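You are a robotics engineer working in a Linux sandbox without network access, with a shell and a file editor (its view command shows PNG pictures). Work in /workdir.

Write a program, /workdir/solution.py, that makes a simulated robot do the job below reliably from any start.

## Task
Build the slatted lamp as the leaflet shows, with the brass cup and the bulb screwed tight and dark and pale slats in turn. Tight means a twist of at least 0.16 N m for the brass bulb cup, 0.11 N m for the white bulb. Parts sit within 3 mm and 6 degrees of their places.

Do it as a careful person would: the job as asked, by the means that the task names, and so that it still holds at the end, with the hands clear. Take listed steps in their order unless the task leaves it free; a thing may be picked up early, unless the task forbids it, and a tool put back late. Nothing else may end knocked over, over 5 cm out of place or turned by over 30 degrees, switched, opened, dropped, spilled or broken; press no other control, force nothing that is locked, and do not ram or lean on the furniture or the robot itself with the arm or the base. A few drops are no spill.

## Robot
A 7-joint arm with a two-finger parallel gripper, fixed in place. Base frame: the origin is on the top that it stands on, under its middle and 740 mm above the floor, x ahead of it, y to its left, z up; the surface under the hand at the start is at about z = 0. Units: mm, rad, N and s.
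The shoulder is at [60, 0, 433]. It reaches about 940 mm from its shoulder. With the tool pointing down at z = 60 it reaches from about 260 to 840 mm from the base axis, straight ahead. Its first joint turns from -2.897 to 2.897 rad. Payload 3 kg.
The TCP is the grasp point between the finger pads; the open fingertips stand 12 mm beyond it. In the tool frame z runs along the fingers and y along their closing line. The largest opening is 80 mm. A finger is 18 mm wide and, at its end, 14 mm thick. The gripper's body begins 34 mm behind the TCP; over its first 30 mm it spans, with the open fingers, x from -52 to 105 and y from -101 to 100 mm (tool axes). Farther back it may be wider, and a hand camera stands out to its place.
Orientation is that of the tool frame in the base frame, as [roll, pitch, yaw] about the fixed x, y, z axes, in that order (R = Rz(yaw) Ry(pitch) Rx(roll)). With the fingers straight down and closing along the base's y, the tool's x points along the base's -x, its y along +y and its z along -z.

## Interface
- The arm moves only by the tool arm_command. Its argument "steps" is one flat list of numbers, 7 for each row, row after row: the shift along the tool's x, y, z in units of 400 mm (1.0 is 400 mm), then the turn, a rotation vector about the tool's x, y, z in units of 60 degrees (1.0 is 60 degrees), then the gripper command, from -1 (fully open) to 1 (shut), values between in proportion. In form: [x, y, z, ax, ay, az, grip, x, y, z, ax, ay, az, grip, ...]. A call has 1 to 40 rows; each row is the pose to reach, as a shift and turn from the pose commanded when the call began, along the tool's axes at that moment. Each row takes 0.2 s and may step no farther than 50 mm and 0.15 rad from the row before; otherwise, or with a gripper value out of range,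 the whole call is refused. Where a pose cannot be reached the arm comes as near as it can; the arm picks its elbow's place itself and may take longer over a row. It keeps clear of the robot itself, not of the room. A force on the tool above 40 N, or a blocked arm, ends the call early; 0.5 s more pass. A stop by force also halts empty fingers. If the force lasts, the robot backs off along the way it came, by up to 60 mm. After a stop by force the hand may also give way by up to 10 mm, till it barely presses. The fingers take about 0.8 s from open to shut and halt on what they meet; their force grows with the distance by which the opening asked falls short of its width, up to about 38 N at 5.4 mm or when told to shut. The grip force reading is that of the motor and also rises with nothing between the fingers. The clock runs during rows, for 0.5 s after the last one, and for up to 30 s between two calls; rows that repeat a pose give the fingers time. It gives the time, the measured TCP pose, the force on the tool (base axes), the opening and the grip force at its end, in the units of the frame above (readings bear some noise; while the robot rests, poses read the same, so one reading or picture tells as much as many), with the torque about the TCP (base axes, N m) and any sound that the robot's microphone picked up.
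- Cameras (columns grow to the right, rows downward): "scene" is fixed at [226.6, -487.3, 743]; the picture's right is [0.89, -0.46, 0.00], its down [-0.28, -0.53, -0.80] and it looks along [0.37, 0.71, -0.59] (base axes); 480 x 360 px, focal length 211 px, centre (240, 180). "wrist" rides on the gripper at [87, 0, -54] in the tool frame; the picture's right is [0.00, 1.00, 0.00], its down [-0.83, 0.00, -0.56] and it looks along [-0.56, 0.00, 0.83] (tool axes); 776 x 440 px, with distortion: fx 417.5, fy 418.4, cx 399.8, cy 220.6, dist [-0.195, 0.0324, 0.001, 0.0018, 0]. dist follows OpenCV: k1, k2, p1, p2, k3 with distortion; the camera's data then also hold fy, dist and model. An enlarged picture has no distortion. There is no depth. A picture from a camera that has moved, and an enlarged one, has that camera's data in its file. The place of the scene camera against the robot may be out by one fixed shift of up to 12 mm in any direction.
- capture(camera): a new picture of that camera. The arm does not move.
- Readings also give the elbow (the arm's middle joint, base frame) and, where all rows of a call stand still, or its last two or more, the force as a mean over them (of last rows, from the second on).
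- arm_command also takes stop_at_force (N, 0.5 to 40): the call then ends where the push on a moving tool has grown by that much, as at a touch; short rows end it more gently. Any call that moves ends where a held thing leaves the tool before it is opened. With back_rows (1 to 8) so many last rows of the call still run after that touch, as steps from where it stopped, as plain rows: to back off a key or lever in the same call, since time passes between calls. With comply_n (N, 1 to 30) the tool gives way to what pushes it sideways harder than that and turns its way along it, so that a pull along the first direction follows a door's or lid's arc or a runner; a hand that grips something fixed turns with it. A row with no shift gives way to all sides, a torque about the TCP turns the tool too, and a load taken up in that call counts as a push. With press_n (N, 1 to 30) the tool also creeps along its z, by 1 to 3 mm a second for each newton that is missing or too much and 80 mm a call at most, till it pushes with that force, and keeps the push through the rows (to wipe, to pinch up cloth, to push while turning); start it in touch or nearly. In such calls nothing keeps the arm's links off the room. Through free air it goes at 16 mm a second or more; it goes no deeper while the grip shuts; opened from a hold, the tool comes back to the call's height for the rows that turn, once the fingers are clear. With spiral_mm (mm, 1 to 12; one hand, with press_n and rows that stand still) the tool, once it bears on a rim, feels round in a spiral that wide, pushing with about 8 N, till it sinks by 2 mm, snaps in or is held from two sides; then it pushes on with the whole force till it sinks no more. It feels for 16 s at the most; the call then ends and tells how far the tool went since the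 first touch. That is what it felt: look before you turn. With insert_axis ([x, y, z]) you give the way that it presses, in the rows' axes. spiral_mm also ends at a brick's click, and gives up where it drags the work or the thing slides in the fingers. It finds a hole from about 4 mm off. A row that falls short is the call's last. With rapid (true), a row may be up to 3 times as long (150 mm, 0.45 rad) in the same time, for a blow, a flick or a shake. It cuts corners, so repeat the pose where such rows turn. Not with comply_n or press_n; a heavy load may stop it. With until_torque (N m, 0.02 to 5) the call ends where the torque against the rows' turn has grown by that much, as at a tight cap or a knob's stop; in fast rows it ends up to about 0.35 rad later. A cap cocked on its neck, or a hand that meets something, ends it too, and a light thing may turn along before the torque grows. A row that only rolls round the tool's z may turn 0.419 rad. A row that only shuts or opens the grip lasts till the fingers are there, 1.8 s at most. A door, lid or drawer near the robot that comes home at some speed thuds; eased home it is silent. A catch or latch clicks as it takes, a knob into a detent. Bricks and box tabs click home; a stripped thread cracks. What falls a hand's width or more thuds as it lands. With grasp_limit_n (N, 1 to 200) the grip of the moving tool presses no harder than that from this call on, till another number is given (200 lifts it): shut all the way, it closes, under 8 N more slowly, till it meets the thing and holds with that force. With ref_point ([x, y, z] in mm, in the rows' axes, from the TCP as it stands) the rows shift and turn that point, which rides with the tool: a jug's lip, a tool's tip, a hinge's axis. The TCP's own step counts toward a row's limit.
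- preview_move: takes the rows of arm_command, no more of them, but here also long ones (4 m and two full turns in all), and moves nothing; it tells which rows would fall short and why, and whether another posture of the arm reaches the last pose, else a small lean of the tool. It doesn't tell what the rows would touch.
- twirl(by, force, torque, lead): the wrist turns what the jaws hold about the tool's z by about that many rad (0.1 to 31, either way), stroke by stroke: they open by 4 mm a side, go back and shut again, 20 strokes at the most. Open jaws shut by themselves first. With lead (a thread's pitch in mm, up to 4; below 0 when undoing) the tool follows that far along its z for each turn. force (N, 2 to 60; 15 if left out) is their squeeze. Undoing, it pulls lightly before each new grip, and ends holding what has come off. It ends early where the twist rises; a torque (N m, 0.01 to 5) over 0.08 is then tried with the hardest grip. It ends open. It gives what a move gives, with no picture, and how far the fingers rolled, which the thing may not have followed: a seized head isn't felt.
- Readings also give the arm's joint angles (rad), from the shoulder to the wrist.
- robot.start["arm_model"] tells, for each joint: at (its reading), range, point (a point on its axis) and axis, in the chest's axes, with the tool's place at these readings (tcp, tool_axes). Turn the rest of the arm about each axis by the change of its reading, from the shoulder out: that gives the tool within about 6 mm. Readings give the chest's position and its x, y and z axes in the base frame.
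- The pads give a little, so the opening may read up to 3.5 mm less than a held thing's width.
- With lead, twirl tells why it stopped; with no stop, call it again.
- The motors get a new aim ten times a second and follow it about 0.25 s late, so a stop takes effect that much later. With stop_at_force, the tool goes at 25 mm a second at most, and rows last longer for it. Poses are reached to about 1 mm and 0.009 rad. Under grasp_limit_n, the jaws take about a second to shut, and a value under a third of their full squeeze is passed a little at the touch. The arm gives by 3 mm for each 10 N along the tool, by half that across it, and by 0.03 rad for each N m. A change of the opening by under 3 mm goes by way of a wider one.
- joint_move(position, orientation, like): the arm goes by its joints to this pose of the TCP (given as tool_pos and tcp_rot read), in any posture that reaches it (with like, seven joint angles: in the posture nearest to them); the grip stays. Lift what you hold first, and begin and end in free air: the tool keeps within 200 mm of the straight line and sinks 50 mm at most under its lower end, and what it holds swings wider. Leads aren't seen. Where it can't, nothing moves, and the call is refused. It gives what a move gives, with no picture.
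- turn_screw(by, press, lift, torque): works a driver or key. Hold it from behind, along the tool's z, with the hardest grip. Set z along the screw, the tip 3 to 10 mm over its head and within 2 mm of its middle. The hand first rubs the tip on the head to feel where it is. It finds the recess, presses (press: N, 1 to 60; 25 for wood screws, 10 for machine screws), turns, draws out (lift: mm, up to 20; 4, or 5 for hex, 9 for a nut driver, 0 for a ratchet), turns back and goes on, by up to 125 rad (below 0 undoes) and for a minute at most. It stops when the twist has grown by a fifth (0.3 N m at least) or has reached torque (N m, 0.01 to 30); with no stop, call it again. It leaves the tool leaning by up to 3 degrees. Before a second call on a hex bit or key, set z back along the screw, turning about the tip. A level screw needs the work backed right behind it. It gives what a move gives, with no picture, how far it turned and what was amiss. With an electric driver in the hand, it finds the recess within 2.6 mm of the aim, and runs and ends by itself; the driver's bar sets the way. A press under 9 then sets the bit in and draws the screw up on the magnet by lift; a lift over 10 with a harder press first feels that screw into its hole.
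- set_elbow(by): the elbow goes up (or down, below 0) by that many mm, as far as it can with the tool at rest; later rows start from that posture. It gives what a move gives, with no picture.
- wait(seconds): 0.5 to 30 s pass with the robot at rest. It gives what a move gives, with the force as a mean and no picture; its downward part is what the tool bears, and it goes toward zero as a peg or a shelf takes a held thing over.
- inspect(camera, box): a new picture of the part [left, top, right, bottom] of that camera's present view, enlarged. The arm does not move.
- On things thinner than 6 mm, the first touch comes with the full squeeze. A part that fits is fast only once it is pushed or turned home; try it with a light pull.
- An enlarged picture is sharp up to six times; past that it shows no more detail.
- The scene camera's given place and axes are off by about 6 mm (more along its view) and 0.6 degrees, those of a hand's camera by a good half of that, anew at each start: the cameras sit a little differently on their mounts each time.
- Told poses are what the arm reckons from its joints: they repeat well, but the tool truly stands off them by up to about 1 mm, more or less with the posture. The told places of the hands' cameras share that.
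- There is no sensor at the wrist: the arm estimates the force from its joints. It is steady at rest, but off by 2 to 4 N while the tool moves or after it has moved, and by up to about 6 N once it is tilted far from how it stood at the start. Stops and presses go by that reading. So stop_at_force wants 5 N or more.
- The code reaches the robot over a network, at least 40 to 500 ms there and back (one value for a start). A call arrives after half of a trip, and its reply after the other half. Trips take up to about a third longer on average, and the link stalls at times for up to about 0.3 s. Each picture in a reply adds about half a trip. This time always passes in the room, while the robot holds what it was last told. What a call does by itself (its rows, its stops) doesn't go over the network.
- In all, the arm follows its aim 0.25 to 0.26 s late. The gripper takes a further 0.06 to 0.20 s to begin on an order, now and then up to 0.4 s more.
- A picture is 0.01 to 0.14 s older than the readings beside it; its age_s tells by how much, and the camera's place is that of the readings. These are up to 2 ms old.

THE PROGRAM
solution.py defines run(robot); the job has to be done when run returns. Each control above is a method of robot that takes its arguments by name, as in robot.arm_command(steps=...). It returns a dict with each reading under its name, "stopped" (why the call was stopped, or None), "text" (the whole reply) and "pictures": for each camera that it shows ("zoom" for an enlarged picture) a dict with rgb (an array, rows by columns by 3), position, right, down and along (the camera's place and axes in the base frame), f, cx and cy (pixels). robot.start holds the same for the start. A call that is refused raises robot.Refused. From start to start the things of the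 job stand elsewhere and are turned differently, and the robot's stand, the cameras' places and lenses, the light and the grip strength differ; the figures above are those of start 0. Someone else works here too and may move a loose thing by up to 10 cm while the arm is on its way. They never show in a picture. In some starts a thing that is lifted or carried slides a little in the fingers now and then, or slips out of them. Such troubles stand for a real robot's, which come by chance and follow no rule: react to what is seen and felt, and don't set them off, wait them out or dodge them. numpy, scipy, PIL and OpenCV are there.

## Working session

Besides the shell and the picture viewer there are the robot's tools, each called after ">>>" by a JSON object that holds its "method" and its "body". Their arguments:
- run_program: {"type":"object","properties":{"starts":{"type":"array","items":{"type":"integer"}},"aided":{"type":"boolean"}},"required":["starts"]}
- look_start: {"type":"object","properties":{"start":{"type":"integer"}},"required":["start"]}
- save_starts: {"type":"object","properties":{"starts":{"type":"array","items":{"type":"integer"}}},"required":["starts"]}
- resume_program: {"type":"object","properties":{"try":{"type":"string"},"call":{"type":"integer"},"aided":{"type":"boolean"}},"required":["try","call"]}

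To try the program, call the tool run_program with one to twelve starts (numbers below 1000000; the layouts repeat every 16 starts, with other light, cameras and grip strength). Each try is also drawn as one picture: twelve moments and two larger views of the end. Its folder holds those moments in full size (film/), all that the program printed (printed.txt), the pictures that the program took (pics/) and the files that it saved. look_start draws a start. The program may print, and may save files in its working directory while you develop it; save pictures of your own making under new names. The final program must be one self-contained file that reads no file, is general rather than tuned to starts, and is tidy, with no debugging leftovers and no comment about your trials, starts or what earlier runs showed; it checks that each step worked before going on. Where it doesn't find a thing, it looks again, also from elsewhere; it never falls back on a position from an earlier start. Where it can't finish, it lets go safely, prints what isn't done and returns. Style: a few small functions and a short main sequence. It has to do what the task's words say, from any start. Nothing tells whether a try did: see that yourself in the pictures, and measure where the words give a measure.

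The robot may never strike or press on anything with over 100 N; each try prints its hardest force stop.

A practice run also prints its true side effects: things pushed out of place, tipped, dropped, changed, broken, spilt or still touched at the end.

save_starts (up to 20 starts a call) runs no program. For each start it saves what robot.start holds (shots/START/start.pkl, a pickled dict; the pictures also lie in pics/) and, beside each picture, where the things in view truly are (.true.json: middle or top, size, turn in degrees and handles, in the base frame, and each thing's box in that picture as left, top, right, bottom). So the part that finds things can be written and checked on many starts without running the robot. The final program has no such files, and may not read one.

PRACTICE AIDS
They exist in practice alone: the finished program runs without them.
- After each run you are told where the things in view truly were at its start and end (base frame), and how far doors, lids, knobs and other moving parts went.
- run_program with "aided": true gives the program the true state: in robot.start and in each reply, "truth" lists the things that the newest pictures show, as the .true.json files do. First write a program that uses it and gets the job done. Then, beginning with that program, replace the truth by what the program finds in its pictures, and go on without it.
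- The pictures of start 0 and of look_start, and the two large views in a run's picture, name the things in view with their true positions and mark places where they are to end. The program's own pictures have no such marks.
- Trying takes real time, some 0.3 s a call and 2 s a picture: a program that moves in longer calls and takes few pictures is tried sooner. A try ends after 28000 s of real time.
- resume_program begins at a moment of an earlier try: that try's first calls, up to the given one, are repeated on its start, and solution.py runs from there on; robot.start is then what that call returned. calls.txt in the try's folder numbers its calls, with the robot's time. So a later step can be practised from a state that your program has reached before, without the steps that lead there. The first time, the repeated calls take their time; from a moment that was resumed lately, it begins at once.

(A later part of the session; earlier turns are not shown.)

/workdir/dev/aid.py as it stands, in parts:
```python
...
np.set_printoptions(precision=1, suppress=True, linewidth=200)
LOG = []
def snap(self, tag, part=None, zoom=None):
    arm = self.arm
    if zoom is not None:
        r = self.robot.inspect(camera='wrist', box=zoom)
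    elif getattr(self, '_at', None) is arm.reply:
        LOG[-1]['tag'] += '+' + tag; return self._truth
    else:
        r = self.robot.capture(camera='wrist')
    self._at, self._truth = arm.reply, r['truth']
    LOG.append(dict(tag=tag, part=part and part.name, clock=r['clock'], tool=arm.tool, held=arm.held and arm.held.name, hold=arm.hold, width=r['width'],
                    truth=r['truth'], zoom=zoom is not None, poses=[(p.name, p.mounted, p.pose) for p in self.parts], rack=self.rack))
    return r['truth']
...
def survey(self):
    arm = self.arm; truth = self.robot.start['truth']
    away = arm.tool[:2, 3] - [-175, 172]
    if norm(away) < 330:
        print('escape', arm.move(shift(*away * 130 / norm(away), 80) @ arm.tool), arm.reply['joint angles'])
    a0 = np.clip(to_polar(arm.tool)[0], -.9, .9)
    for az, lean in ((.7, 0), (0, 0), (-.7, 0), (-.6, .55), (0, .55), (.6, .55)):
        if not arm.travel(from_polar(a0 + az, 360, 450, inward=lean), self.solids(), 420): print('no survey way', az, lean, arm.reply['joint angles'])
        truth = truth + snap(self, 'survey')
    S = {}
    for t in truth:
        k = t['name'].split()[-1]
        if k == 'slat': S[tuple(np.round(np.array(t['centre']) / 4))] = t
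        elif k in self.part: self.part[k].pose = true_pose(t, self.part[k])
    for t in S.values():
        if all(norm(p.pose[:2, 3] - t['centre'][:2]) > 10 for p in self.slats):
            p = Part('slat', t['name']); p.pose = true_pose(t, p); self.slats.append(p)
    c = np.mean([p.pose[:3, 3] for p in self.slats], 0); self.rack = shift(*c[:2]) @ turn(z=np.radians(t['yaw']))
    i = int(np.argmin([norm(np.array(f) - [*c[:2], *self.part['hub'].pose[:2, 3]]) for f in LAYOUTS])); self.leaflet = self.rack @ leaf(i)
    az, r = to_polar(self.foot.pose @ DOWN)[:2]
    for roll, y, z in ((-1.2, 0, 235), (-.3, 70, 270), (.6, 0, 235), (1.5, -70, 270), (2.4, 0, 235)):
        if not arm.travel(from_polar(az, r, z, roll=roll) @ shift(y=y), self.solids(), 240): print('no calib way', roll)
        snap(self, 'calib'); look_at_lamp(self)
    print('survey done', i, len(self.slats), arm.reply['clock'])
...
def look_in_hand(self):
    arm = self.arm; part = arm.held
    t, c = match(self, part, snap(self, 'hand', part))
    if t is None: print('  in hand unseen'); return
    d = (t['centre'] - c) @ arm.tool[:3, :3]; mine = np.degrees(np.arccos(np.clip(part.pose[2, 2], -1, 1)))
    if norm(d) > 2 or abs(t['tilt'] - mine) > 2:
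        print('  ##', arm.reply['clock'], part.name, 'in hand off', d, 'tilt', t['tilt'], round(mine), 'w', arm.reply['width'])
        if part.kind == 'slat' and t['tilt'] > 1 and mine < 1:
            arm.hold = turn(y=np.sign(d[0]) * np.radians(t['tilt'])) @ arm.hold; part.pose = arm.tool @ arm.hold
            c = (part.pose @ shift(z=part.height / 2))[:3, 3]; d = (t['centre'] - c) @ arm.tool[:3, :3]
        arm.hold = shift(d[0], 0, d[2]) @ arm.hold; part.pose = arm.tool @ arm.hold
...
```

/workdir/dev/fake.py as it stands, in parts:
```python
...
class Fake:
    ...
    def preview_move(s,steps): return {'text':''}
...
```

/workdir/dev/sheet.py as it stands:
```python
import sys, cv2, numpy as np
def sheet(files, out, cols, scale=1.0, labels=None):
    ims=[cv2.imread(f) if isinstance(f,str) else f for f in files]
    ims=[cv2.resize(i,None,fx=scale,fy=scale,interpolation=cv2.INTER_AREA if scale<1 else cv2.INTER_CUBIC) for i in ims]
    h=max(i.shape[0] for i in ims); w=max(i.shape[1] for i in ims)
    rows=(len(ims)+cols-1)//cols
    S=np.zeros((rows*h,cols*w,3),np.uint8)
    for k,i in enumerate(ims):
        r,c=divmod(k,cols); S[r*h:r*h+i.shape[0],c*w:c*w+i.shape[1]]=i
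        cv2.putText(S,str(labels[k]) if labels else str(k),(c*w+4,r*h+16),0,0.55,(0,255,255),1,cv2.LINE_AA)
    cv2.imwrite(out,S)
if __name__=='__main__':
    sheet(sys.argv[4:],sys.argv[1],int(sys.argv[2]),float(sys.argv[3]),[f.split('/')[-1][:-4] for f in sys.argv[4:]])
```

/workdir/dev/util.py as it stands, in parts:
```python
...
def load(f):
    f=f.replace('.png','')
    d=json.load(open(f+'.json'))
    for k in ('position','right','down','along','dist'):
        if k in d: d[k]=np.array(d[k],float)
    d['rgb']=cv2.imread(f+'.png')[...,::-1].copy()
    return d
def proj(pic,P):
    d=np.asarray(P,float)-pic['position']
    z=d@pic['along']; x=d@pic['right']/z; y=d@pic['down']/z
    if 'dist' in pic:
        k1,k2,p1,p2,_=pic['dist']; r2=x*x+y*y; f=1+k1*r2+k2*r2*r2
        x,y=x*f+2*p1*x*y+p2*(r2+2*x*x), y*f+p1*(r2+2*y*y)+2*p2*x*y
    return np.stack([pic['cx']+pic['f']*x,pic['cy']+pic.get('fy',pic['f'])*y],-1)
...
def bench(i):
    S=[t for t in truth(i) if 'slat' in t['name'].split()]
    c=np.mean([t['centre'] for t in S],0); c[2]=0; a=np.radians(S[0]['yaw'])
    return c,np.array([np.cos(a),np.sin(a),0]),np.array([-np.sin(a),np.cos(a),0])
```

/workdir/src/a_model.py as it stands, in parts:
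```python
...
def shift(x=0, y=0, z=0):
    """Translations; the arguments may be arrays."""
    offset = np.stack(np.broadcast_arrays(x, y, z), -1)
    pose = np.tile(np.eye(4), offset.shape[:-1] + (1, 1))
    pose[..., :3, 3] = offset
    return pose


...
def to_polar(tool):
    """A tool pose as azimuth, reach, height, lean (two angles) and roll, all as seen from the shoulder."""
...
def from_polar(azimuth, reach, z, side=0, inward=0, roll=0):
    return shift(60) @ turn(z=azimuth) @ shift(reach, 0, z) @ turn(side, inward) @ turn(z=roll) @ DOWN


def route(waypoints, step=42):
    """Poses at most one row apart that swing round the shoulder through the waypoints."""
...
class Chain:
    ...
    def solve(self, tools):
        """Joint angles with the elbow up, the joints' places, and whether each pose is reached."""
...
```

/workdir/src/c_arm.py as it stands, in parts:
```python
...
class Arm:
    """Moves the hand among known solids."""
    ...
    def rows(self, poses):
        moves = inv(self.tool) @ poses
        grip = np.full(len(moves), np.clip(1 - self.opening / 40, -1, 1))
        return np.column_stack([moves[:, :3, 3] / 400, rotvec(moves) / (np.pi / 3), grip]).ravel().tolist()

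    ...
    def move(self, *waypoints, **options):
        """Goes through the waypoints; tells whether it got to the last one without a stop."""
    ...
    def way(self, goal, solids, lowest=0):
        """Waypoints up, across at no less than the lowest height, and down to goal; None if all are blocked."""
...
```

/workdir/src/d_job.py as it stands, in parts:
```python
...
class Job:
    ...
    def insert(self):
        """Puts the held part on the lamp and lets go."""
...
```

>>> {"method": "run_program", "body": {"starts": [33], "aided": true}}

```text
start 33: the program ran to its end; ended at 5 s after 10 calls; force stops 0; side effects: none; picture: runs/023_start33/film.png
truly, at the start (base frame, mm): weighted lamp foot middle [47.0, 460.0, 94.0], turned -130.0 degrees; walnut cone middle [351.0, 304.0, 14.0], turned 2.0 degrees; maple ball middle [350.0, 525.0, 20.0], turned 139.0 degrees; red disc middle [86.0, 612.0, 8.0], turned 41.0 degrees; cherry spool middle [199.0, 798.0, 16.0], turned -10.0 degrees; slotted hub middle [80.0, 790.0, 12.0], turned 64.0 degrees; walnut slat middle [205.0, 310.0, 62.0], turned -90.0 degrees; maple slat middle [205.0, 190.0, 62.0], turned -90.0 degrees; walnut slat middle [275.0, 250.0, 62.0], turned -90.0 degrees; maple slat middle [205.0, 250.0, 62.0], turned -90.0 degrees; walnut slat middle [205.0, 130.0, 62.0], turned -90.0 degrees; maple slat middle [275.0, 310.0, 62.0], turned -90.0 degrees; walnut slat middle [275.0, 190.0, 62.0], turned -90.0 degrees; maple slat middle [275.0, 130.0, 62.0], turned -90.0 degrees; brass bulb cup middle [231.0, 514.0, 24.0], turned -48.0 degrees; white bulb middle [193.0, 444.0, 40.0], turned -16.0 degrees
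truly, at the end (base frame, mm): weighted lamp foot middle [47.0, 460.0, 94.0], turned -130.0 degrees; walnut cone middle [351.0, 304.0, 14.0], turned 2.0 degrees; maple ball middle [350.0, 525.0, 20.0], turned 139.0 degrees; red disc middle [86.0, 612.0, 8.0], turned 41.0 degrees; cherry spool middle [199.0, 798.0, 16.0], turned -10.0 degrees; slotted hub middle [80.0, 790.0, 12.0], turned 64.0 degrees; walnut slat middle [205.0, 310.0, 62.0], turned -90.0 degrees; maple slat middle [205.0, 190.0, 62.0], turned -90.0 degrees; walnut slat middle [275.0, 250.0, 62.0], turned -90.0 degrees; maple slat middle [205.0, 250.0, 62.0], turned -90.0 degrees; walnut slat middle [205.0, 130.0, 62.0], turned -90.0 degrees; maple slat middle [275.0, 310.0, 62.0], turned -90.0 degrees; walnut slat middle [275.0, 190.0, 62.0], turned -90.0 degrees; maple slat middle [275.0, 130.0, 62.0], turned -90.0 degrees; brass bulb cup middle [231.0, 514.0, 24.0], turned -48.0 degrees; white bulb middle [193.0, 444.0, 40.0], turned -16.0 degrees
up False [0.515, -1.412, 1.271, 2.697, 1.234, 1.553, 0.939] [-30.7, 343.8, 320.9]
refused it found no way there; nothing moved
up False [0.515, -1.412, 1.271, 2.697, 1.234, 1.553, 0.939] [-30.9, 343.8, 320.8]
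refused it found no way there; nothing moved
up False [0.515, -1.412, 1.271, 2.697, 1.234, 1.553, 0.939] [-30.9, 343.8, 320.8]
refused it found no way there; nothing moved
up False [0.515, -1.412, 1.271, 2.697, 1.234, 1.553, 0.939] [-30.9, 343.8, 320.8]
refused it found no way there; nothing moved
up False [0.515, -1.412, 1.271, 2.697, 1.234, 1.553, 0.939] [-30.9, 343.8, 320.8]
refused it found no way there; nothing moved
```

```bash
cd /workdir && python3 dev/sheet.py dev/s.png 2 1.0 runs/023_start33/film/00_0s.png runs/023_start33/film/11_*.png; cat runs/023_start33/calls.txt; cat runs/014_start33/printed.txt | cut -c1-250 | head -40
```

```text
1 2.1 s arm_command
2 2.9 s arm_command
3 3.8 s arm_command
4 4.6 s arm_command
5 5.4 s arm_command
{'stopped': None, 'clock': 0.0, 'tool_pos': [-86.4, 324.7, 302.5], 'tcp_rot': [-3.141, 0.0, -3.142], 'wrist_force': [0.0, 0.0, 0.0], 'ft_torque': [0.0, 0.0, 0.0], 'width': 80.0, 'grip_force': 0.2, 'joint angles': [0.874, -0.874, 1.213, 2.754, 0.972, 
(0, 0, -20) every row is in reach
(20, 0, 0) would fall short: row 1 (row 1: the arm would meet the robot's body; short by 10.0 mm and 0.0 rad; no clear posture reaches the last pose from here; it does with the tool turned by [-0.262, 0.0, 0.0] rad about the base axes)
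(-20, 0, 0) every row is in reach
(0, 20, 0) every row is in reach
(0, -20, 0) would fall short: row 1 (row 1: the arm would meet the robot's body; short by 18.0 mm and 0.0 rad; no clear posture reaches the last pose from here; it does with the tool turned by [-0.262, 0.0, 0.0] rad about the base axes)
(0, 0, 20) every row is in reach
clock: 1.6
tool_pos: [-46.7, 324.3, 302.3]
tcp_rot: [3.14, -0.004, -3.14]
wrist_force: [0.4, -1.3, 0.0]
ft_torque: [0.31, 0.13, -0.09]
width: 80.0
grip_force: 0.1
joint angles: [0.723, -1.114, 1.257, 2.777, 1.121, 1.251, 1.086]
elbow: [-195.9, -121.1, 596.0]
joints allow a turn about the tool's z of: [1.047, 0.0]
chest position: [-0.1, 0.0, 433.1]
chest axes: [[1.0, 0.0, 0.0], [0.0, 1.0, 0.0], [0.0, 0.0, 1.0]]
clock: 2.5
tool_pos: [-47.1, 324.3, 302.3]
tcp_rot: [3.141, 0.0, -3.141]
wrist_force: [0.2, -1.2, 0.2]
ft_torque: [0.3, 0.15, -0.1]
width: 80.0
grip_force: 0.1
joint angles: [0.723, -1.114, 1.258, 2.775, 1.117, 1.251, 1.089]
elbow: [-195.8, -120.9, 595.1]
out of reach, approached as far as the arm can: row 1
chest position: [-0.1, 0.0, 433.1]
chest axes: [[1.0, 0.0, 0.0], [0.0, 1.0, 0.0], [0.0, 0.0, 1.0]]
clock: 3.3
tool_pos: [-47.1, 324.3, 302.3]
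tcp_rot: [3.141, 0.0, -3.141]
wrist_force: [0.3, -1.2, 0.1]
ft_torque: [0.28, 0.16, -0.1]
width: 80.0
grip_force: 0.2
joint angles: [0.723, -1.114, 1.258, 2.775, 1.117, 1.251, 1.089]
elbow: [-195.8, -120.9, 595.1]
```

View /workdir/dev/s.png

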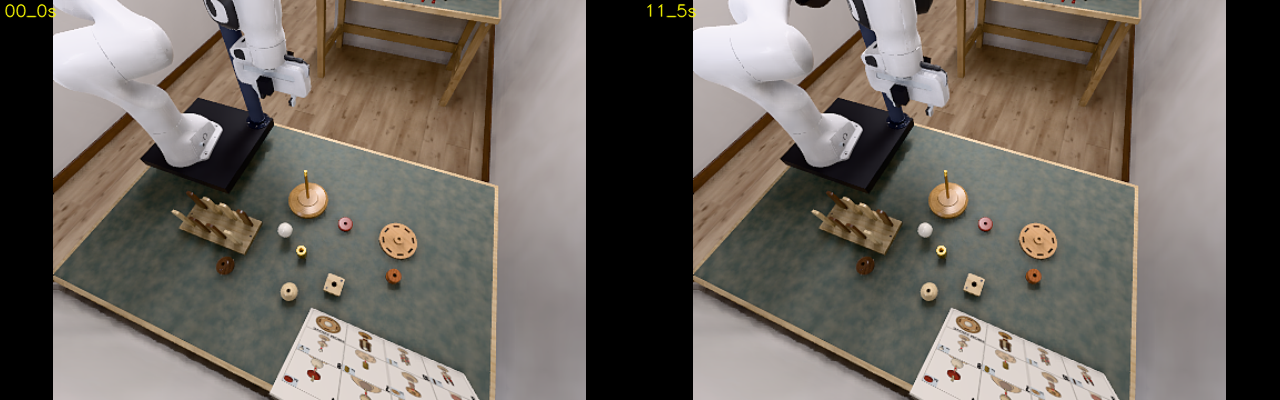

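```bash
cd /workdir && cat > /tmp/p.py <<'E'
import sys; sys.path.insert(0,'dev')
from util import *
ims=[]
for i in (49,65,97,113,106,61):
    p=load(f'shots/{i}/pics/000_scene.png'); im=p['rgb'][...,::-1].copy()
    for z in range(100,1000,100):
        u=proj(p,[-175,172,z]); cv2.circle(im,tuple(u.round().astype(int).tolist()),2,(0,255,255),-1); cv2.putText(im,str(z),tuple((u+[4,0]).round().astype(int).tolist()),0,.35,(0,255,0))
    ims.append(im)
cv2.imwrite('dev/s.png',np.vstack([np.hstack(ims[:3]),np.hstack(ims[3:])]))
E
python3 /tmp/p.py
```

```text
(no output)
```

View /workdir/dev/s.png

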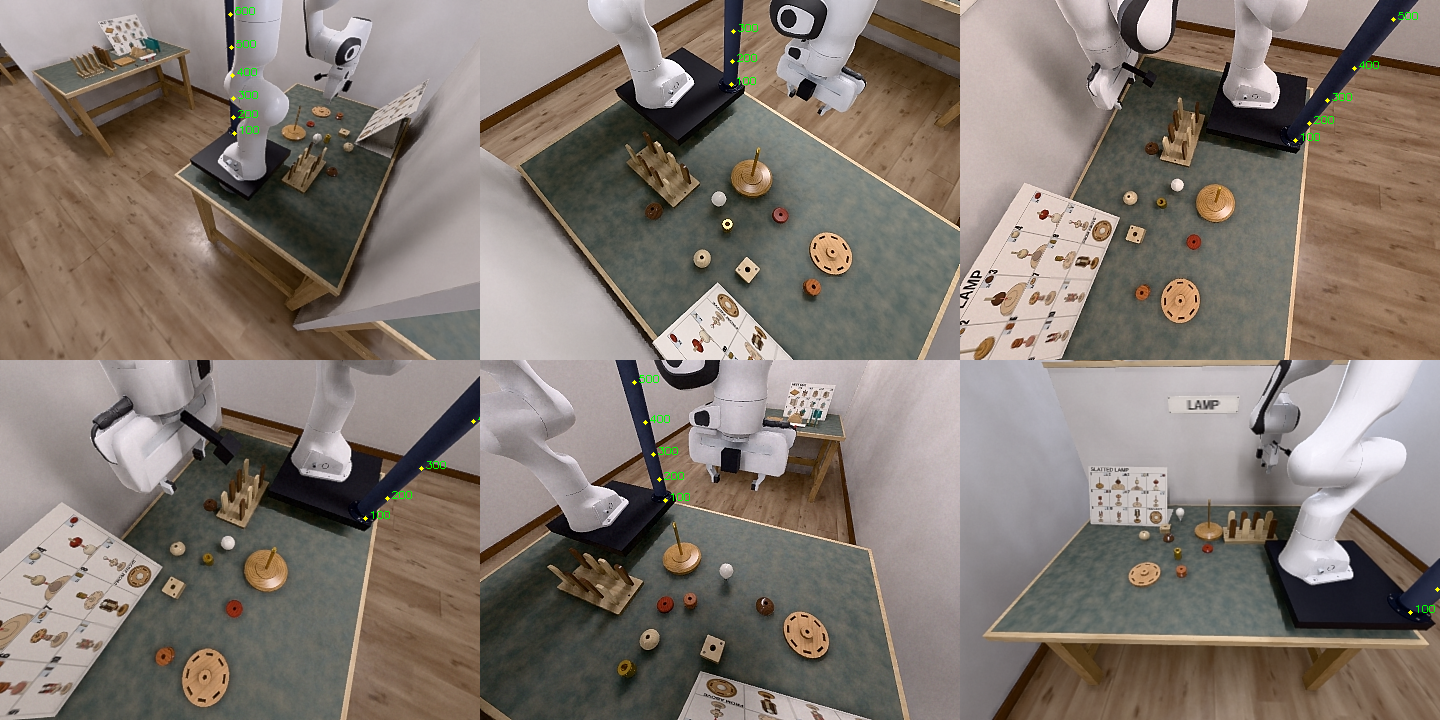

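```bash
cd /workdir && cat > dev/t2.py <<'E'
def run(robot):
    arm = Arm(robot)
    def show(tag): print(tag, arm.reply['joint angles'], arm.reply['tool_pos'], arm.reply['elbow'], [l for l in arm.reply['text'].split('\n') if ':' not in l or 'reach' in l or 'elbow went' in l])
    def prev(tag, *way): print(tag, robot.preview_move(steps=arm.rows(route([arm.tool, *way], step=130)[:40]))['text'][:230])
    arm.reply = robot.set_elbow(by=60); show('elbow')
    arm.reply = robot.set_elbow(by=60); show('elbow')
    az, reach, z, _, _, roll = to_polar(arm.tool)
    prev('up500', shift(z=200) @ arm.tool)
    prev('up700', shift(z=400) @ arm.tool)
    prev('swing', from_polar(1, reach, z, roll=roll))
    prev('out+swing', from_polar(az, 520, z, roll=roll), from_polar(1, 520, z, roll=roll))
    prev('lean out', from_polar(az, 420, z, inward=.5, roll=roll), from_polar(1, 420, z, inward=.5, roll=roll))
    prev('side', from_polar(az, 400, z, side=.5, roll=roll), from_polar(1, 400, z, roll=roll))
    prev('side-', from_polar(az, 400, z, side=-.5, roll=roll), from_polar(1, 400, z, roll=roll))
    for goal in (from_polar(0, 400, 400), from_polar(1.6, 500, 400), from_polar(1.9, 450, 350, roll=roll)):
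        try:
            arm.reply = robot.joint_move(position=goal[:3, 3].tolist(), orientation=Rotation.from_matrix(goal[:3, :3]).as_euler('xyz').tolist()); show('jm'); break
        except robot.Refused as e:
            print('refused', e)
E
cat src/a_model.py src/c_arm.py dev/t2.py > solution.py
```

```text
(no output)
```

>>> {"method": "run_program", "body": {"starts": [33], "aided": true}}

```text
start 33: the program ran to its end; ended at 4 s after 12 calls; force stops 0; side effects: none; picture: runs/024_start33/film.png
truly, at the start (base frame, mm): weighted lamp foot middle [47.0, 460.0, 94.0], turned -130.0 degrees; walnut cone middle [351.0, 304.0, 14.0], turned 2.0 degrees; maple ball middle [350.0, 525.0, 20.0], turned 139.0 degrees; red disc middle [86.0, 612.0, 8.0], turned 41.0 degrees; cherry spool middle [199.0, 798.0, 16.0], turned -10.0 degrees; slotted hub middle [80.0, 790.0, 12.0], turned 64.0 degrees; walnut slat middle [205.0, 310.0, 62.0], turned -90.0 degrees; maple slat middle [205.0, 190.0, 62.0], turned -90.0 degrees; walnut slat middle [275.0, 250.0, 62.0], turned -90.0 degrees; maple slat middle [205.0, 250.0, 62.0], turned -90.0 degrees; walnut slat middle [205.0, 130.0, 62.0], turned -90.0 degrees; maple slat middle [275.0, 310.0, 62.0], turned -90.0 degrees; walnut slat middle [275.0, 190.0, 62.0], turned -90.0 degrees; maple slat middle [275.0, 130.0, 62.0], turned -90.0 degrees; brass bulb cup middle [231.0, 514.0, 24.0], turned -48.0 degrees; white bulb middle [193.0, 444.0, 40.0], turned -16.0 degrees
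truly, at the end (base frame, mm): weighted lamp foot middle [47.0, 460.0, 94.0], turned -130.0 degrees; walnut cone middle [351.0, 304.0, 14.0], turned 2.0 degrees; maple ball middle [350.0, 525.0, 20.0], turned 139.0 degrees; red disc middle [86.0, 612.0, 8.0], turned 41.0 degrees; cherry spool middle [199.0, 798.0, 16.0], turned -10.0 degrees; slotted hub middle [80.0, 790.0, 12.0], turned 64.0 degrees; walnut slat middle [205.0, 310.0, 62.0], turned -90.0 degrees; maple slat middle [205.0, 190.0, 62.0], turned -90.0 degrees; walnut slat middle [275.0, 250.0, 62.0], turned -90.0 degrees; maple slat middle [205.0, 250.0, 62.0], turned -90.0 degrees; walnut slat middle [205.0, 130.0, 62.0], turned -90.0 degrees; maple slat middle [275.0, 310.0, 62.0], turned -90.0 degrees; walnut slat middle [275.0, 190.0, 62.0], turned -90.0 degrees; maple slat middle [275.0, 130.0, 62.0], turned -90.0 degrees; brass bulb cup middle [231.0, 514.0, 24.0], turned -48.0 degrees; white bulb middle [193.0, 444.0, 40.0], turned -16.0 degrees
elbow [0.874, -0.874, 1.213, 2.754, 0.972, 1.056, 1.293] [-86.5, 324.7, 302.5] [-142.9, -122.2, 658.0] ['out of reach, approached as far as the arm can: row 1']
elbow [0.874, -0.874, 1.213, 2.754, 0.972, 1.056, 1.293] [-86.5, 324.7, 302.5] [-142.9, -122.2, 658.0] ['out of reach, approached as far as the arm can: row 1']
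up500 every row is in reach
up700 would fall short: row 4 (row 4: the arm would meet the robot's body; short by 73.0 mm and 0.0 rad; no clear posture reaches the last pose from here; it does with the tool turned by [0.367, 0.367, 0.0] rad about the base axes)
swing would fall short: row 1, 2, 3 (row 1: the arm would meet the robot's body; short by 56.0 mm and 0.157 rad; another posture of the arm reaches the last pose)
out+swing would fall short: row 4, 5, 6 (row 4: the arm would meet the robot's body; short by 85.0 mm and 0.175 rad; another posture of the arm reaches the last pose)
lean out would fall short: row 4, 5, 6 (row 4: the arm would meet the robot's body; short by 81.0 mm and 0.209 rad; another posture of the arm reaches the last pose)
side would fall short: row 2, 3, 4, 5, 6 (row 2: the arm would meet the robot's body; short by 22.0 mm and 0.244 rad; another posture of the arm reaches the last pose)
side- would fall short: row 1, 2, 3, 4, 5, 6 (row 1: the arm would meet the robot's body; short by 18.0 mm and 0.209 rad; another posture of the arm reaches the last pose)
refused it found no way there; nothing moved
refused it found no way there; nothing moved
jm [0.25, -1.592, 1.257, 2.37, 1.353, 1.803, 1.094] [-85.9, 425.8, 350.5] [-265.9, -1.9, 451.9] []
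```

```bash
cd /workdir && cat > dev/t2.py <<'E'
def run(robot):
    arm = Arm(robot)
    def show(tag): print(tag, arm.reply['clock'], arm.reply['joint angles'], arm.reply['tool_pos'], arm.reply['elbow'], [l for l in arm.reply['text'].split('\n') if ':' not in l or 'reach' in l or 'elbow went' in l])
    def jm(goal, like=True):
        kw = dict(like=arm.chain.solve(goal[None])[0][0].tolist()) if like else {}
        try:
            arm.reply = robot.joint_move(position=goal[:3, 3].tolist(), orientation=Rotation.from_matrix(goal[:3, :3]).as_euler('xyz').tolist(), **kw); show('jm'); return True
        except robot.Refused as e:
            print('refused', e)
    az, reach, z, _, _, roll = to_polar(arm.tool)
    print(arm.move(from_polar(az, 500, 400, roll=roll), from_polar(3.1, 500, 450, roll=roll))); show('back')
    for goal in (from_polar(-2.4, 400, 450), from_polar(-1.7, 360, 450), from_polar(-1, 360, 450)):
        jm(goal) or jm(goal, False)
E
cat src/a_model.py src/c_arm.py dev/t2.py > solution.py
```

```text
(no output)
```

>>> {"method": "run_program", "body": {"starts": [33], "aided": true}}

```text
start 33: the program ran to its end; ended at 9 s after 7 calls; force stops 0; side effects: none; picture: runs/025_start33/film.png
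truly, at the start (base frame, mm): weighted lamp foot middle [47.0, 460.0, 94.0], turned -130.0 degrees; walnut cone middle [351.0, 304.0, 14.0], turned 2.0 degrees; maple ball middle [350.0, 525.0, 20.0], turned 139.0 degrees; red disc middle [86.0, 612.0, 8.0], turned 41.0 degrees; cherry spool middle [199.0, 798.0, 16.0], turned -10.0 degrees; slotted hub middle [80.0, 790.0, 12.0], turned 64.0 degrees; walnut slat middle [205.0, 310.0, 62.0], turned -90.0 degrees; maple slat middle [205.0, 190.0, 62.0], turned -90.0 degrees; walnut slat middle [275.0, 250.0, 62.0], turned -90.0 degrees; maple slat middle [205.0, 250.0, 62.0], turned -90.0 degrees; walnut slat middle [205.0, 130.0, 62.0], turned -90.0 degrees; maple slat middle [275.0, 310.0, 62.0], turned -90.0 degrees; walnut slat middle [275.0, 190.0, 62.0], turned -90.0 degrees; maple slat middle [275.0, 130.0, 62.0], turned -90.0 degrees; brass bulb cup middle [231.0, 514.0, 24.0], turned -48.0 degrees; white bulb middle [193.0, 444.0, 40.0], turned -16.0 degrees
truly, at the end (base frame, mm): weighted lamp foot middle [47.0, 460.0, 94.0], turned -130.0 degrees; walnut cone middle [351.0, 304.0, 14.0], turned 2.0 degrees; maple ball middle [350.0, 525.0, 20.0], turned 139.0 degrees; red disc middle [86.0, 612.0, 8.0], turned 41.0 degrees; cherry spool middle [199.0, 798.0, 16.0], turned -10.0 degrees; slotted hub middle [80.0, 790.0, 12.0], turned 64.0 degrees; walnut slat middle [205.0, 310.0, 62.0], turned -90.0 degrees; maple slat middle [205.0, 190.0, 62.0], turned -90.0 degrees; walnut slat middle [275.0, 250.0, 62.0], turned -90.0 degrees; maple slat middle [205.0, 250.0, 62.0], turned -90.0 degrees; walnut slat middle [205.0, 130.0, 62.0], turned -90.0 degrees; maple slat middle [275.0, 310.0, 62.0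], turned -90.0 degrees; walnut slat middle [275.0, 190.0, 62.0], turned -90.0 degrees; maple slat middle [275.0, 130.0, 62.0], turned -90.0 degrees; brass bulb cup middle [231.0, 514.0, 24.0], turned -48.0 degrees; white bulb middle [193.0, 444.0, 40.0], turned -16.0 degrees
True
back 5.1 [1.365, -1.276, 1.178, 2.098, 1.11, 1.738, 1.204] [-438.9, 19.8, 449.9] [-73.9, -272.1, 555.0] []
refused it found no way there; nothing moved
jm 8.6 [2.51, -1.162, 1.025, 2.414, 0.902, 1.587, -0.766] [-234.5, -269.8, 450.0] [238.9, -218.0, 598.2] []
refused it found no way there; nothing moved
refused it found no way there; nothing moved
refused it found no way there; nothing moved
refused it found no way there; nothing moved
```

```bash
cd /workdir && python3 - <<'E'
s=open('dev/t2.py').read()
s=s[:s.index("    print(arm.move(from_polar(az, 500")]+'''    print(arm.move(from_polar(az, 500, 400, roll=roll), from_polar(3.1, 500, 450, roll=roll))); show('back')
    arm.reply = robot.set_elbow(by=200); show('elbow')
    print(arm.move(from_polar(3.1, 130, 680))); show('in')
    print(arm.move(from_polar(1.0, 130, 680))); show('swing')
    jm(from_polar(1, 360, 450))
'''
open('dev/t2.py','w').write(s)
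E
cat src/a_model.py src/c_arm.py dev/t2.py > solution.py
```

```text
(no output)
```

>>> {"method": "run_program", "body": {"starts": [33], "aided": true}}

```text
start 33: the program ran to its end; ended at 17 s after 5 calls; force stops 0; side effects: none; picture: runs/026_start33/film.png
truly, at the start (base frame, mm): weighted lamp foot middle [47.0, 460.0, 94.0], turned -130.0 degrees; walnut cone middle [351.0, 304.0, 14.0], turned 2.0 degrees; maple ball middle [350.0, 525.0, 20.0], turned 139.0 degrees; red disc middle [86.0, 612.0, 8.0], turned 41.0 degrees; cherry spool middle [199.0, 798.0, 16.0], turned -10.0 degrees; slotted hub middle [80.0, 790.0, 12.0], turned 64.0 degrees; walnut slat middle [205.0, 310.0, 62.0], turned -90.0 degrees; maple slat middle [205.0, 190.0, 62.0], turned -90.0 degrees; walnut slat middle [275.0, 250.0, 62.0], turned -90.0 degrees; maple slat middle [205.0, 250.0, 62.0], turned -90.0 degrees; walnut slat middle [205.0, 130.0, 62.0], turned -90.0 degrees; maple slat middle [275.0, 310.0, 62.0], turned -90.0 degrees; walnut slat middle [275.0, 190.0, 62.0], turned -90.0 degrees; maple slat middle [275.0, 130.0, 62.0], turned -90.0 degrees; brass bulb cup middle [231.0, 514.0, 24.0], turned -48.0 degrees; white bulb middle [193.0, 444.0, 40.0], turned -16.0 degrees
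truly, at the end (base frame, mm): weighted lamp foot middle [47.0, 460.0, 94.0], turned -130.0 degrees; walnut cone middle [351.0, 304.0, 14.0], turned 2.0 degrees; maple ball middle [350.0, 525.0, 20.0], turned 139.0 degrees; red disc middle [86.0, 612.0, 8.0], turned 41.0 degrees; cherry spool middle [199.0, 798.0, 16.0], turned -10.0 degrees; slotted hub middle [80.0, 790.0, 12.0], turned 64.0 degrees; walnut slat middle [205.0, 310.0, 62.0], turned -90.0 degrees; maple slat middle [205.0, 190.0, 62.0], turned -90.0 degrees; walnut slat middle [275.0, 250.0, 62.0], turned -90.0 degrees; maple slat middle [205.0, 250.0, 62.0], turned -90.0 degrees; walnut slat middle [205.0, 130.0, 62.0], turned -90.0 degrees; maple slat middle [275.0, 310.0, 62.0], turned -90.0 degrees; walnut slat middle [275.0, 190.0, 62.0], turned -90.0 degrees; maple slat middle [275.0, 130.0, 62.0], turned -90.0 degrees; brass bulb cup middle [231.0, 514.0, 24.0], turned -48.0 degrees; white bulb middle [193.0, 444.0, 40.0], turned -16.0 degrees
True
back 5.0 [1.361, -1.274, 1.18, 2.094, 1.11, 1.742, 1.203] [-439.8, 19.7, 449.3] [-75.9, -271.1, 555.0] []
elbow 7.2 [2.149, -0.251, 0.894, 2.19, 0.218, 1.122, 1.826] [-439.7, 20.9, 449.9] [21.9, -59.0, 752.2] []
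True
in 11.0 [2.45, -1.223, 0.152, 2.241, 0.166, 2.105, -0.515] [-68.4, 5.1, 678.8] [258.9, -180.8, 617.1] []
True
swing 14.9 [1.545, -1.199, -0.131, 2.238, -0.141, 2.096, 0.428] [130.1, 108.5, 680.2] [63.9, -264.9, 624.0] []
jm 17.0 [0.976, -0.604, 0.021, 2.597, 0.014, 1.15, -0.014] [254.7, 303.0, 450.1] [-4.0, -91.1, 739.8] []
```

```bash
cd /workdir && cat >> src/c_arm.py <<'E'

    def repose(self, goal):
        """Goes to goal by the joints, ending with the elbow up; tells whether there was a way."""
        try:
            self.reply = self.robot.joint_move(
                position=goal[:3, 3].tolist(), like=self.chain.solve(goal[None])[0][0].tolist(),
                orientation=Rotation.from_matrix(goal[:3, :3]).as_euler('xyz').tolist())
        except self.robot.Refused:
            return False
        return True

    def get_ready(self):
        """Goes high over the bench. A forearm caught behind the post comes back between post and shoulder."""
        azimuth, reach, z, _, _, roll = to_polar(self.tool)
        ready = from_polar(np.clip(azimuth, -1, 1), 360, 450)
        self.move(from_polar(azimuth, reach, max(z, 330), roll=roll))
        if not self.repose(ready) and azimuth > 1.5:
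            self.move(from_polar(azimuth, 500, 400, roll=roll), from_polar(3.1, 500, 450, roll=roll))
            self.reply = self.robot.set_elbow(by=200)
            self.move(from_polar(3.1, 130, 680), from_polar(1, 130, 680))
            self.repose(ready)
E
python3 - <<'E'
s=open('dev/aid.py').read()
s=s.replace("clock=r['clock']","clock=arm.reply['clock']").replace("width=r['width']","width=arm.reply['width']")
a=s.index("    away = arm.tool"); b=s.index("    a0 = np.clip")
s=s[:a]+"    arm.get_ready()\n"+s[b:]
open('dev/aid.py','w').write(s)
E
cat src/a_model.py src/c_arm.py src/d_job.py <(echo) dev/aid.py > solution.py
```

```text
(no output)
```

>>> {"method": "run_program", "body": {"starts": [2], "aided": true}}

```text
start 2: the program ran to its end; ended at 655 s after 346 calls; force stops 0; side effects: none; picture: runs/027_start2/film.png
truly, at the start (base frame, mm): weighted lamp foot middle [419.0, -84.0, 94.0], turned -84.0 degrees; walnut cone middle [537.0, -430.0, 14.0], turned 160.0 degrees; maple ball middle [524.0, -221.0, 20.0], turned 152.0 degrees; red disc middle [559.0, -144.0, 8.0], turned -165.0 degrees; cherry spool middle [453.0, -387.0, 16.0], turned -148.0 degrees; slotted hub middle [729.0, -149.0, 12.0], turned -119.0 degrees; walnut slat middle [310.0, -255.0, 62.0], turned 180.0 degrees; maple slat middle [190.0, -255.0, 62.0], turned 180.0 degrees; walnut slat middle [250.0, -325.0, 62.0], turned 180.0 degrees; maple slat middle [250.0, -255.0, 62.0], turned 180.0 degrees; walnut slat middle [130.0, -255.0, 62.0], turned 180.0 degrees; maple slat middle [310.0, -325.0, 62.0], turned 180.0 degrees; walnut slat middle [190.0, -325.0, 62.0], turned 180.0 degrees; maple slat middle [130.0, -325.0, 62.0], turned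 180.0 degrees; brass bulb cup middle [610.0, -252.0, 24.0], turned 7.0 degrees; white bulb middle [411.0, -247.0, 40.0], turned 132.0 degrees
truly, at the end (base frame, mm): weighted lamp foot middle [418.0, -84.0, 94.0], turned -83.0 degrees; walnut cone middle [418.0, -84.0, 47.0], turned -164.0 degrees; maple ball middle [418.0, -85.0, 81.0], turned 169.0 degrees; slotted hub middle [418.0, -84.0, 161.0], turned -119.0 degrees; walnut slat middle [441.0, -42.0, 207.0], turned 151.0 degrees; maple slat middle [372.0, -97.0, 207.0], turned 106.0 degrees; walnut slat middle [460.0, -107.0, 207.0], turned -119.0 degrees; maple slat middle [404.0, -38.0, 207.0], turned -164.0 degrees; walnut slat middle [376.0, -61.0, 207.0], turned -119.0 degrees; maple slat middle [431.0, -130.0, 207.0], turned -164.0 degrees; walnut slat middle [394.0, -126.0, 207.0], turned 151.0 degrees; maple slat middle [464.0, -71.0, 207.0], turned -74.0 degrees; brass bulb cup middle [418.0, -84.0, 196.0], turned -7.0 degrees; white bulb middle [418.0, -84.0, 237.0], turned 153.0 degrees
survey done 2 8 38.8
   lower 0 -0.7 [3.4, 0.2, 0.5]
74.0 cone seat (array([0. , 0. , 0.5]), 0)
   lower 0 -1.0 [1.4, -0.4, 0.1]
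102.2 ball seat (array([ 0., -1.,  0.]), 0)
   lower 0 -1.1 [-1.9, -0.8, -0.5]
131.4 disc seat (array([ 0., -1.,  0.]), 0)
  ## 149.3 spool in hand off [-0.4  1.5 -1.5] tilt 0 0 w 37.6
   lower 0 -1.4 [-0.8, 1.3, 0.2]
161.0 spool seat (array([ 0., -1.,  0.]), 0)
   lower 0 22.2 [0.0, 0.2, -1.4]
   lower 1 0.0 [-2.3, 0.5, 2.6]
188.9 hub seat (array([0., 0., 0.]), 0)
   lower 0 -0.9 [1.4, -0.3, 3.6]
   twirl None 17.977 None [418.9, -85.0, 207.1]
   twirl the twist at the wrist rose to the torque asked for 1.117 None [418.4, -84.8, 206.0]
313.1 cup seat (array([ 0. ,  0. , -0.5]), 0)
   lower 0 0.6 [1.2, -1.9, 3.1]
   twirl None 18.151 None [417.6, -84.4, 254.4]
   twirl the twist at the wrist rose to the torque asked for 0.384 None [417.9, -84.5, 254.4]
435.5 bulb seat (array([0., 0., 0.]), 0)
   lower 0 0.9 [-1.3, -0.6, 0.3]
462.3 walnut slat seat (array([0. , 0.3, 0.5]), 0)
   lower 0 0.9 [0.5, -1.0, 1.1]
488.9 walnut slat seat (array([-0.3,  0. ,  0.5]), 0)
   lower 0 0.8 [0.6, -0.3, 1.0]
513.7 walnut slat seat (array([ 0.3, -0. ,  0.5]), 0)
   lower 0 0.7 [-0.7, -0.5, 1.2]
540.1 walnut slat seat (array([-0. , -0.3,  0.5]), 0)
   lower 0 0.7 [0.6, 0.7, 0.0]
567.3 maple slat seat (array([-0.2,  0.1,  0.5]), 0)
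   lower 0 0.5 [-1.8, -0.1, 4.3]
598.9 maple slat seat (array([-0.1, -0.2,  0.5]), 0)
   lower 0 0.9 [-0.8, -0.5, 0.6]
625.5 maple slat seat (array([-0.8, -0.1,  0.5]), 0)
   lower 0 1.0 [-0.9, -2.3, 5.5]
653.1 maple slat seat (array([0.1, 0.2, 0.5]), 0)
```

```bash
cd /workdir && ls runs/027_start2/pics | wc -l && python3 - <<'E'
s=open('dev/aid.py').read()
s=s.replace("LOG = []\n","""LOG = []
_print = print
def print(*a):
    _print(*a, file=open('all.txt', 'a'))
    t = str(a[0])
    if '##' in t or t.startswith(('the ', 'there', 'Not', 'Trace', 'no ')) or 'Error' in t: _print(*a)
""",1)
s=s.replace("if norm(d) > 2 or abs(t['tilt'] - mine) > 2:","if norm(d) > 2.6 or abs(t['tilt'] - mine) > 2:")
open('dev/aid.py','w').write(s)
E
cat src/a_model.py src/c_arm.py src/d_job.py <(echo) dev/aid.py > solution.py; du -sh runs; df -h . | tail -1
```

```text
164
492M	runs
/dev/vda        252G  2.0G   80G   3% /
```

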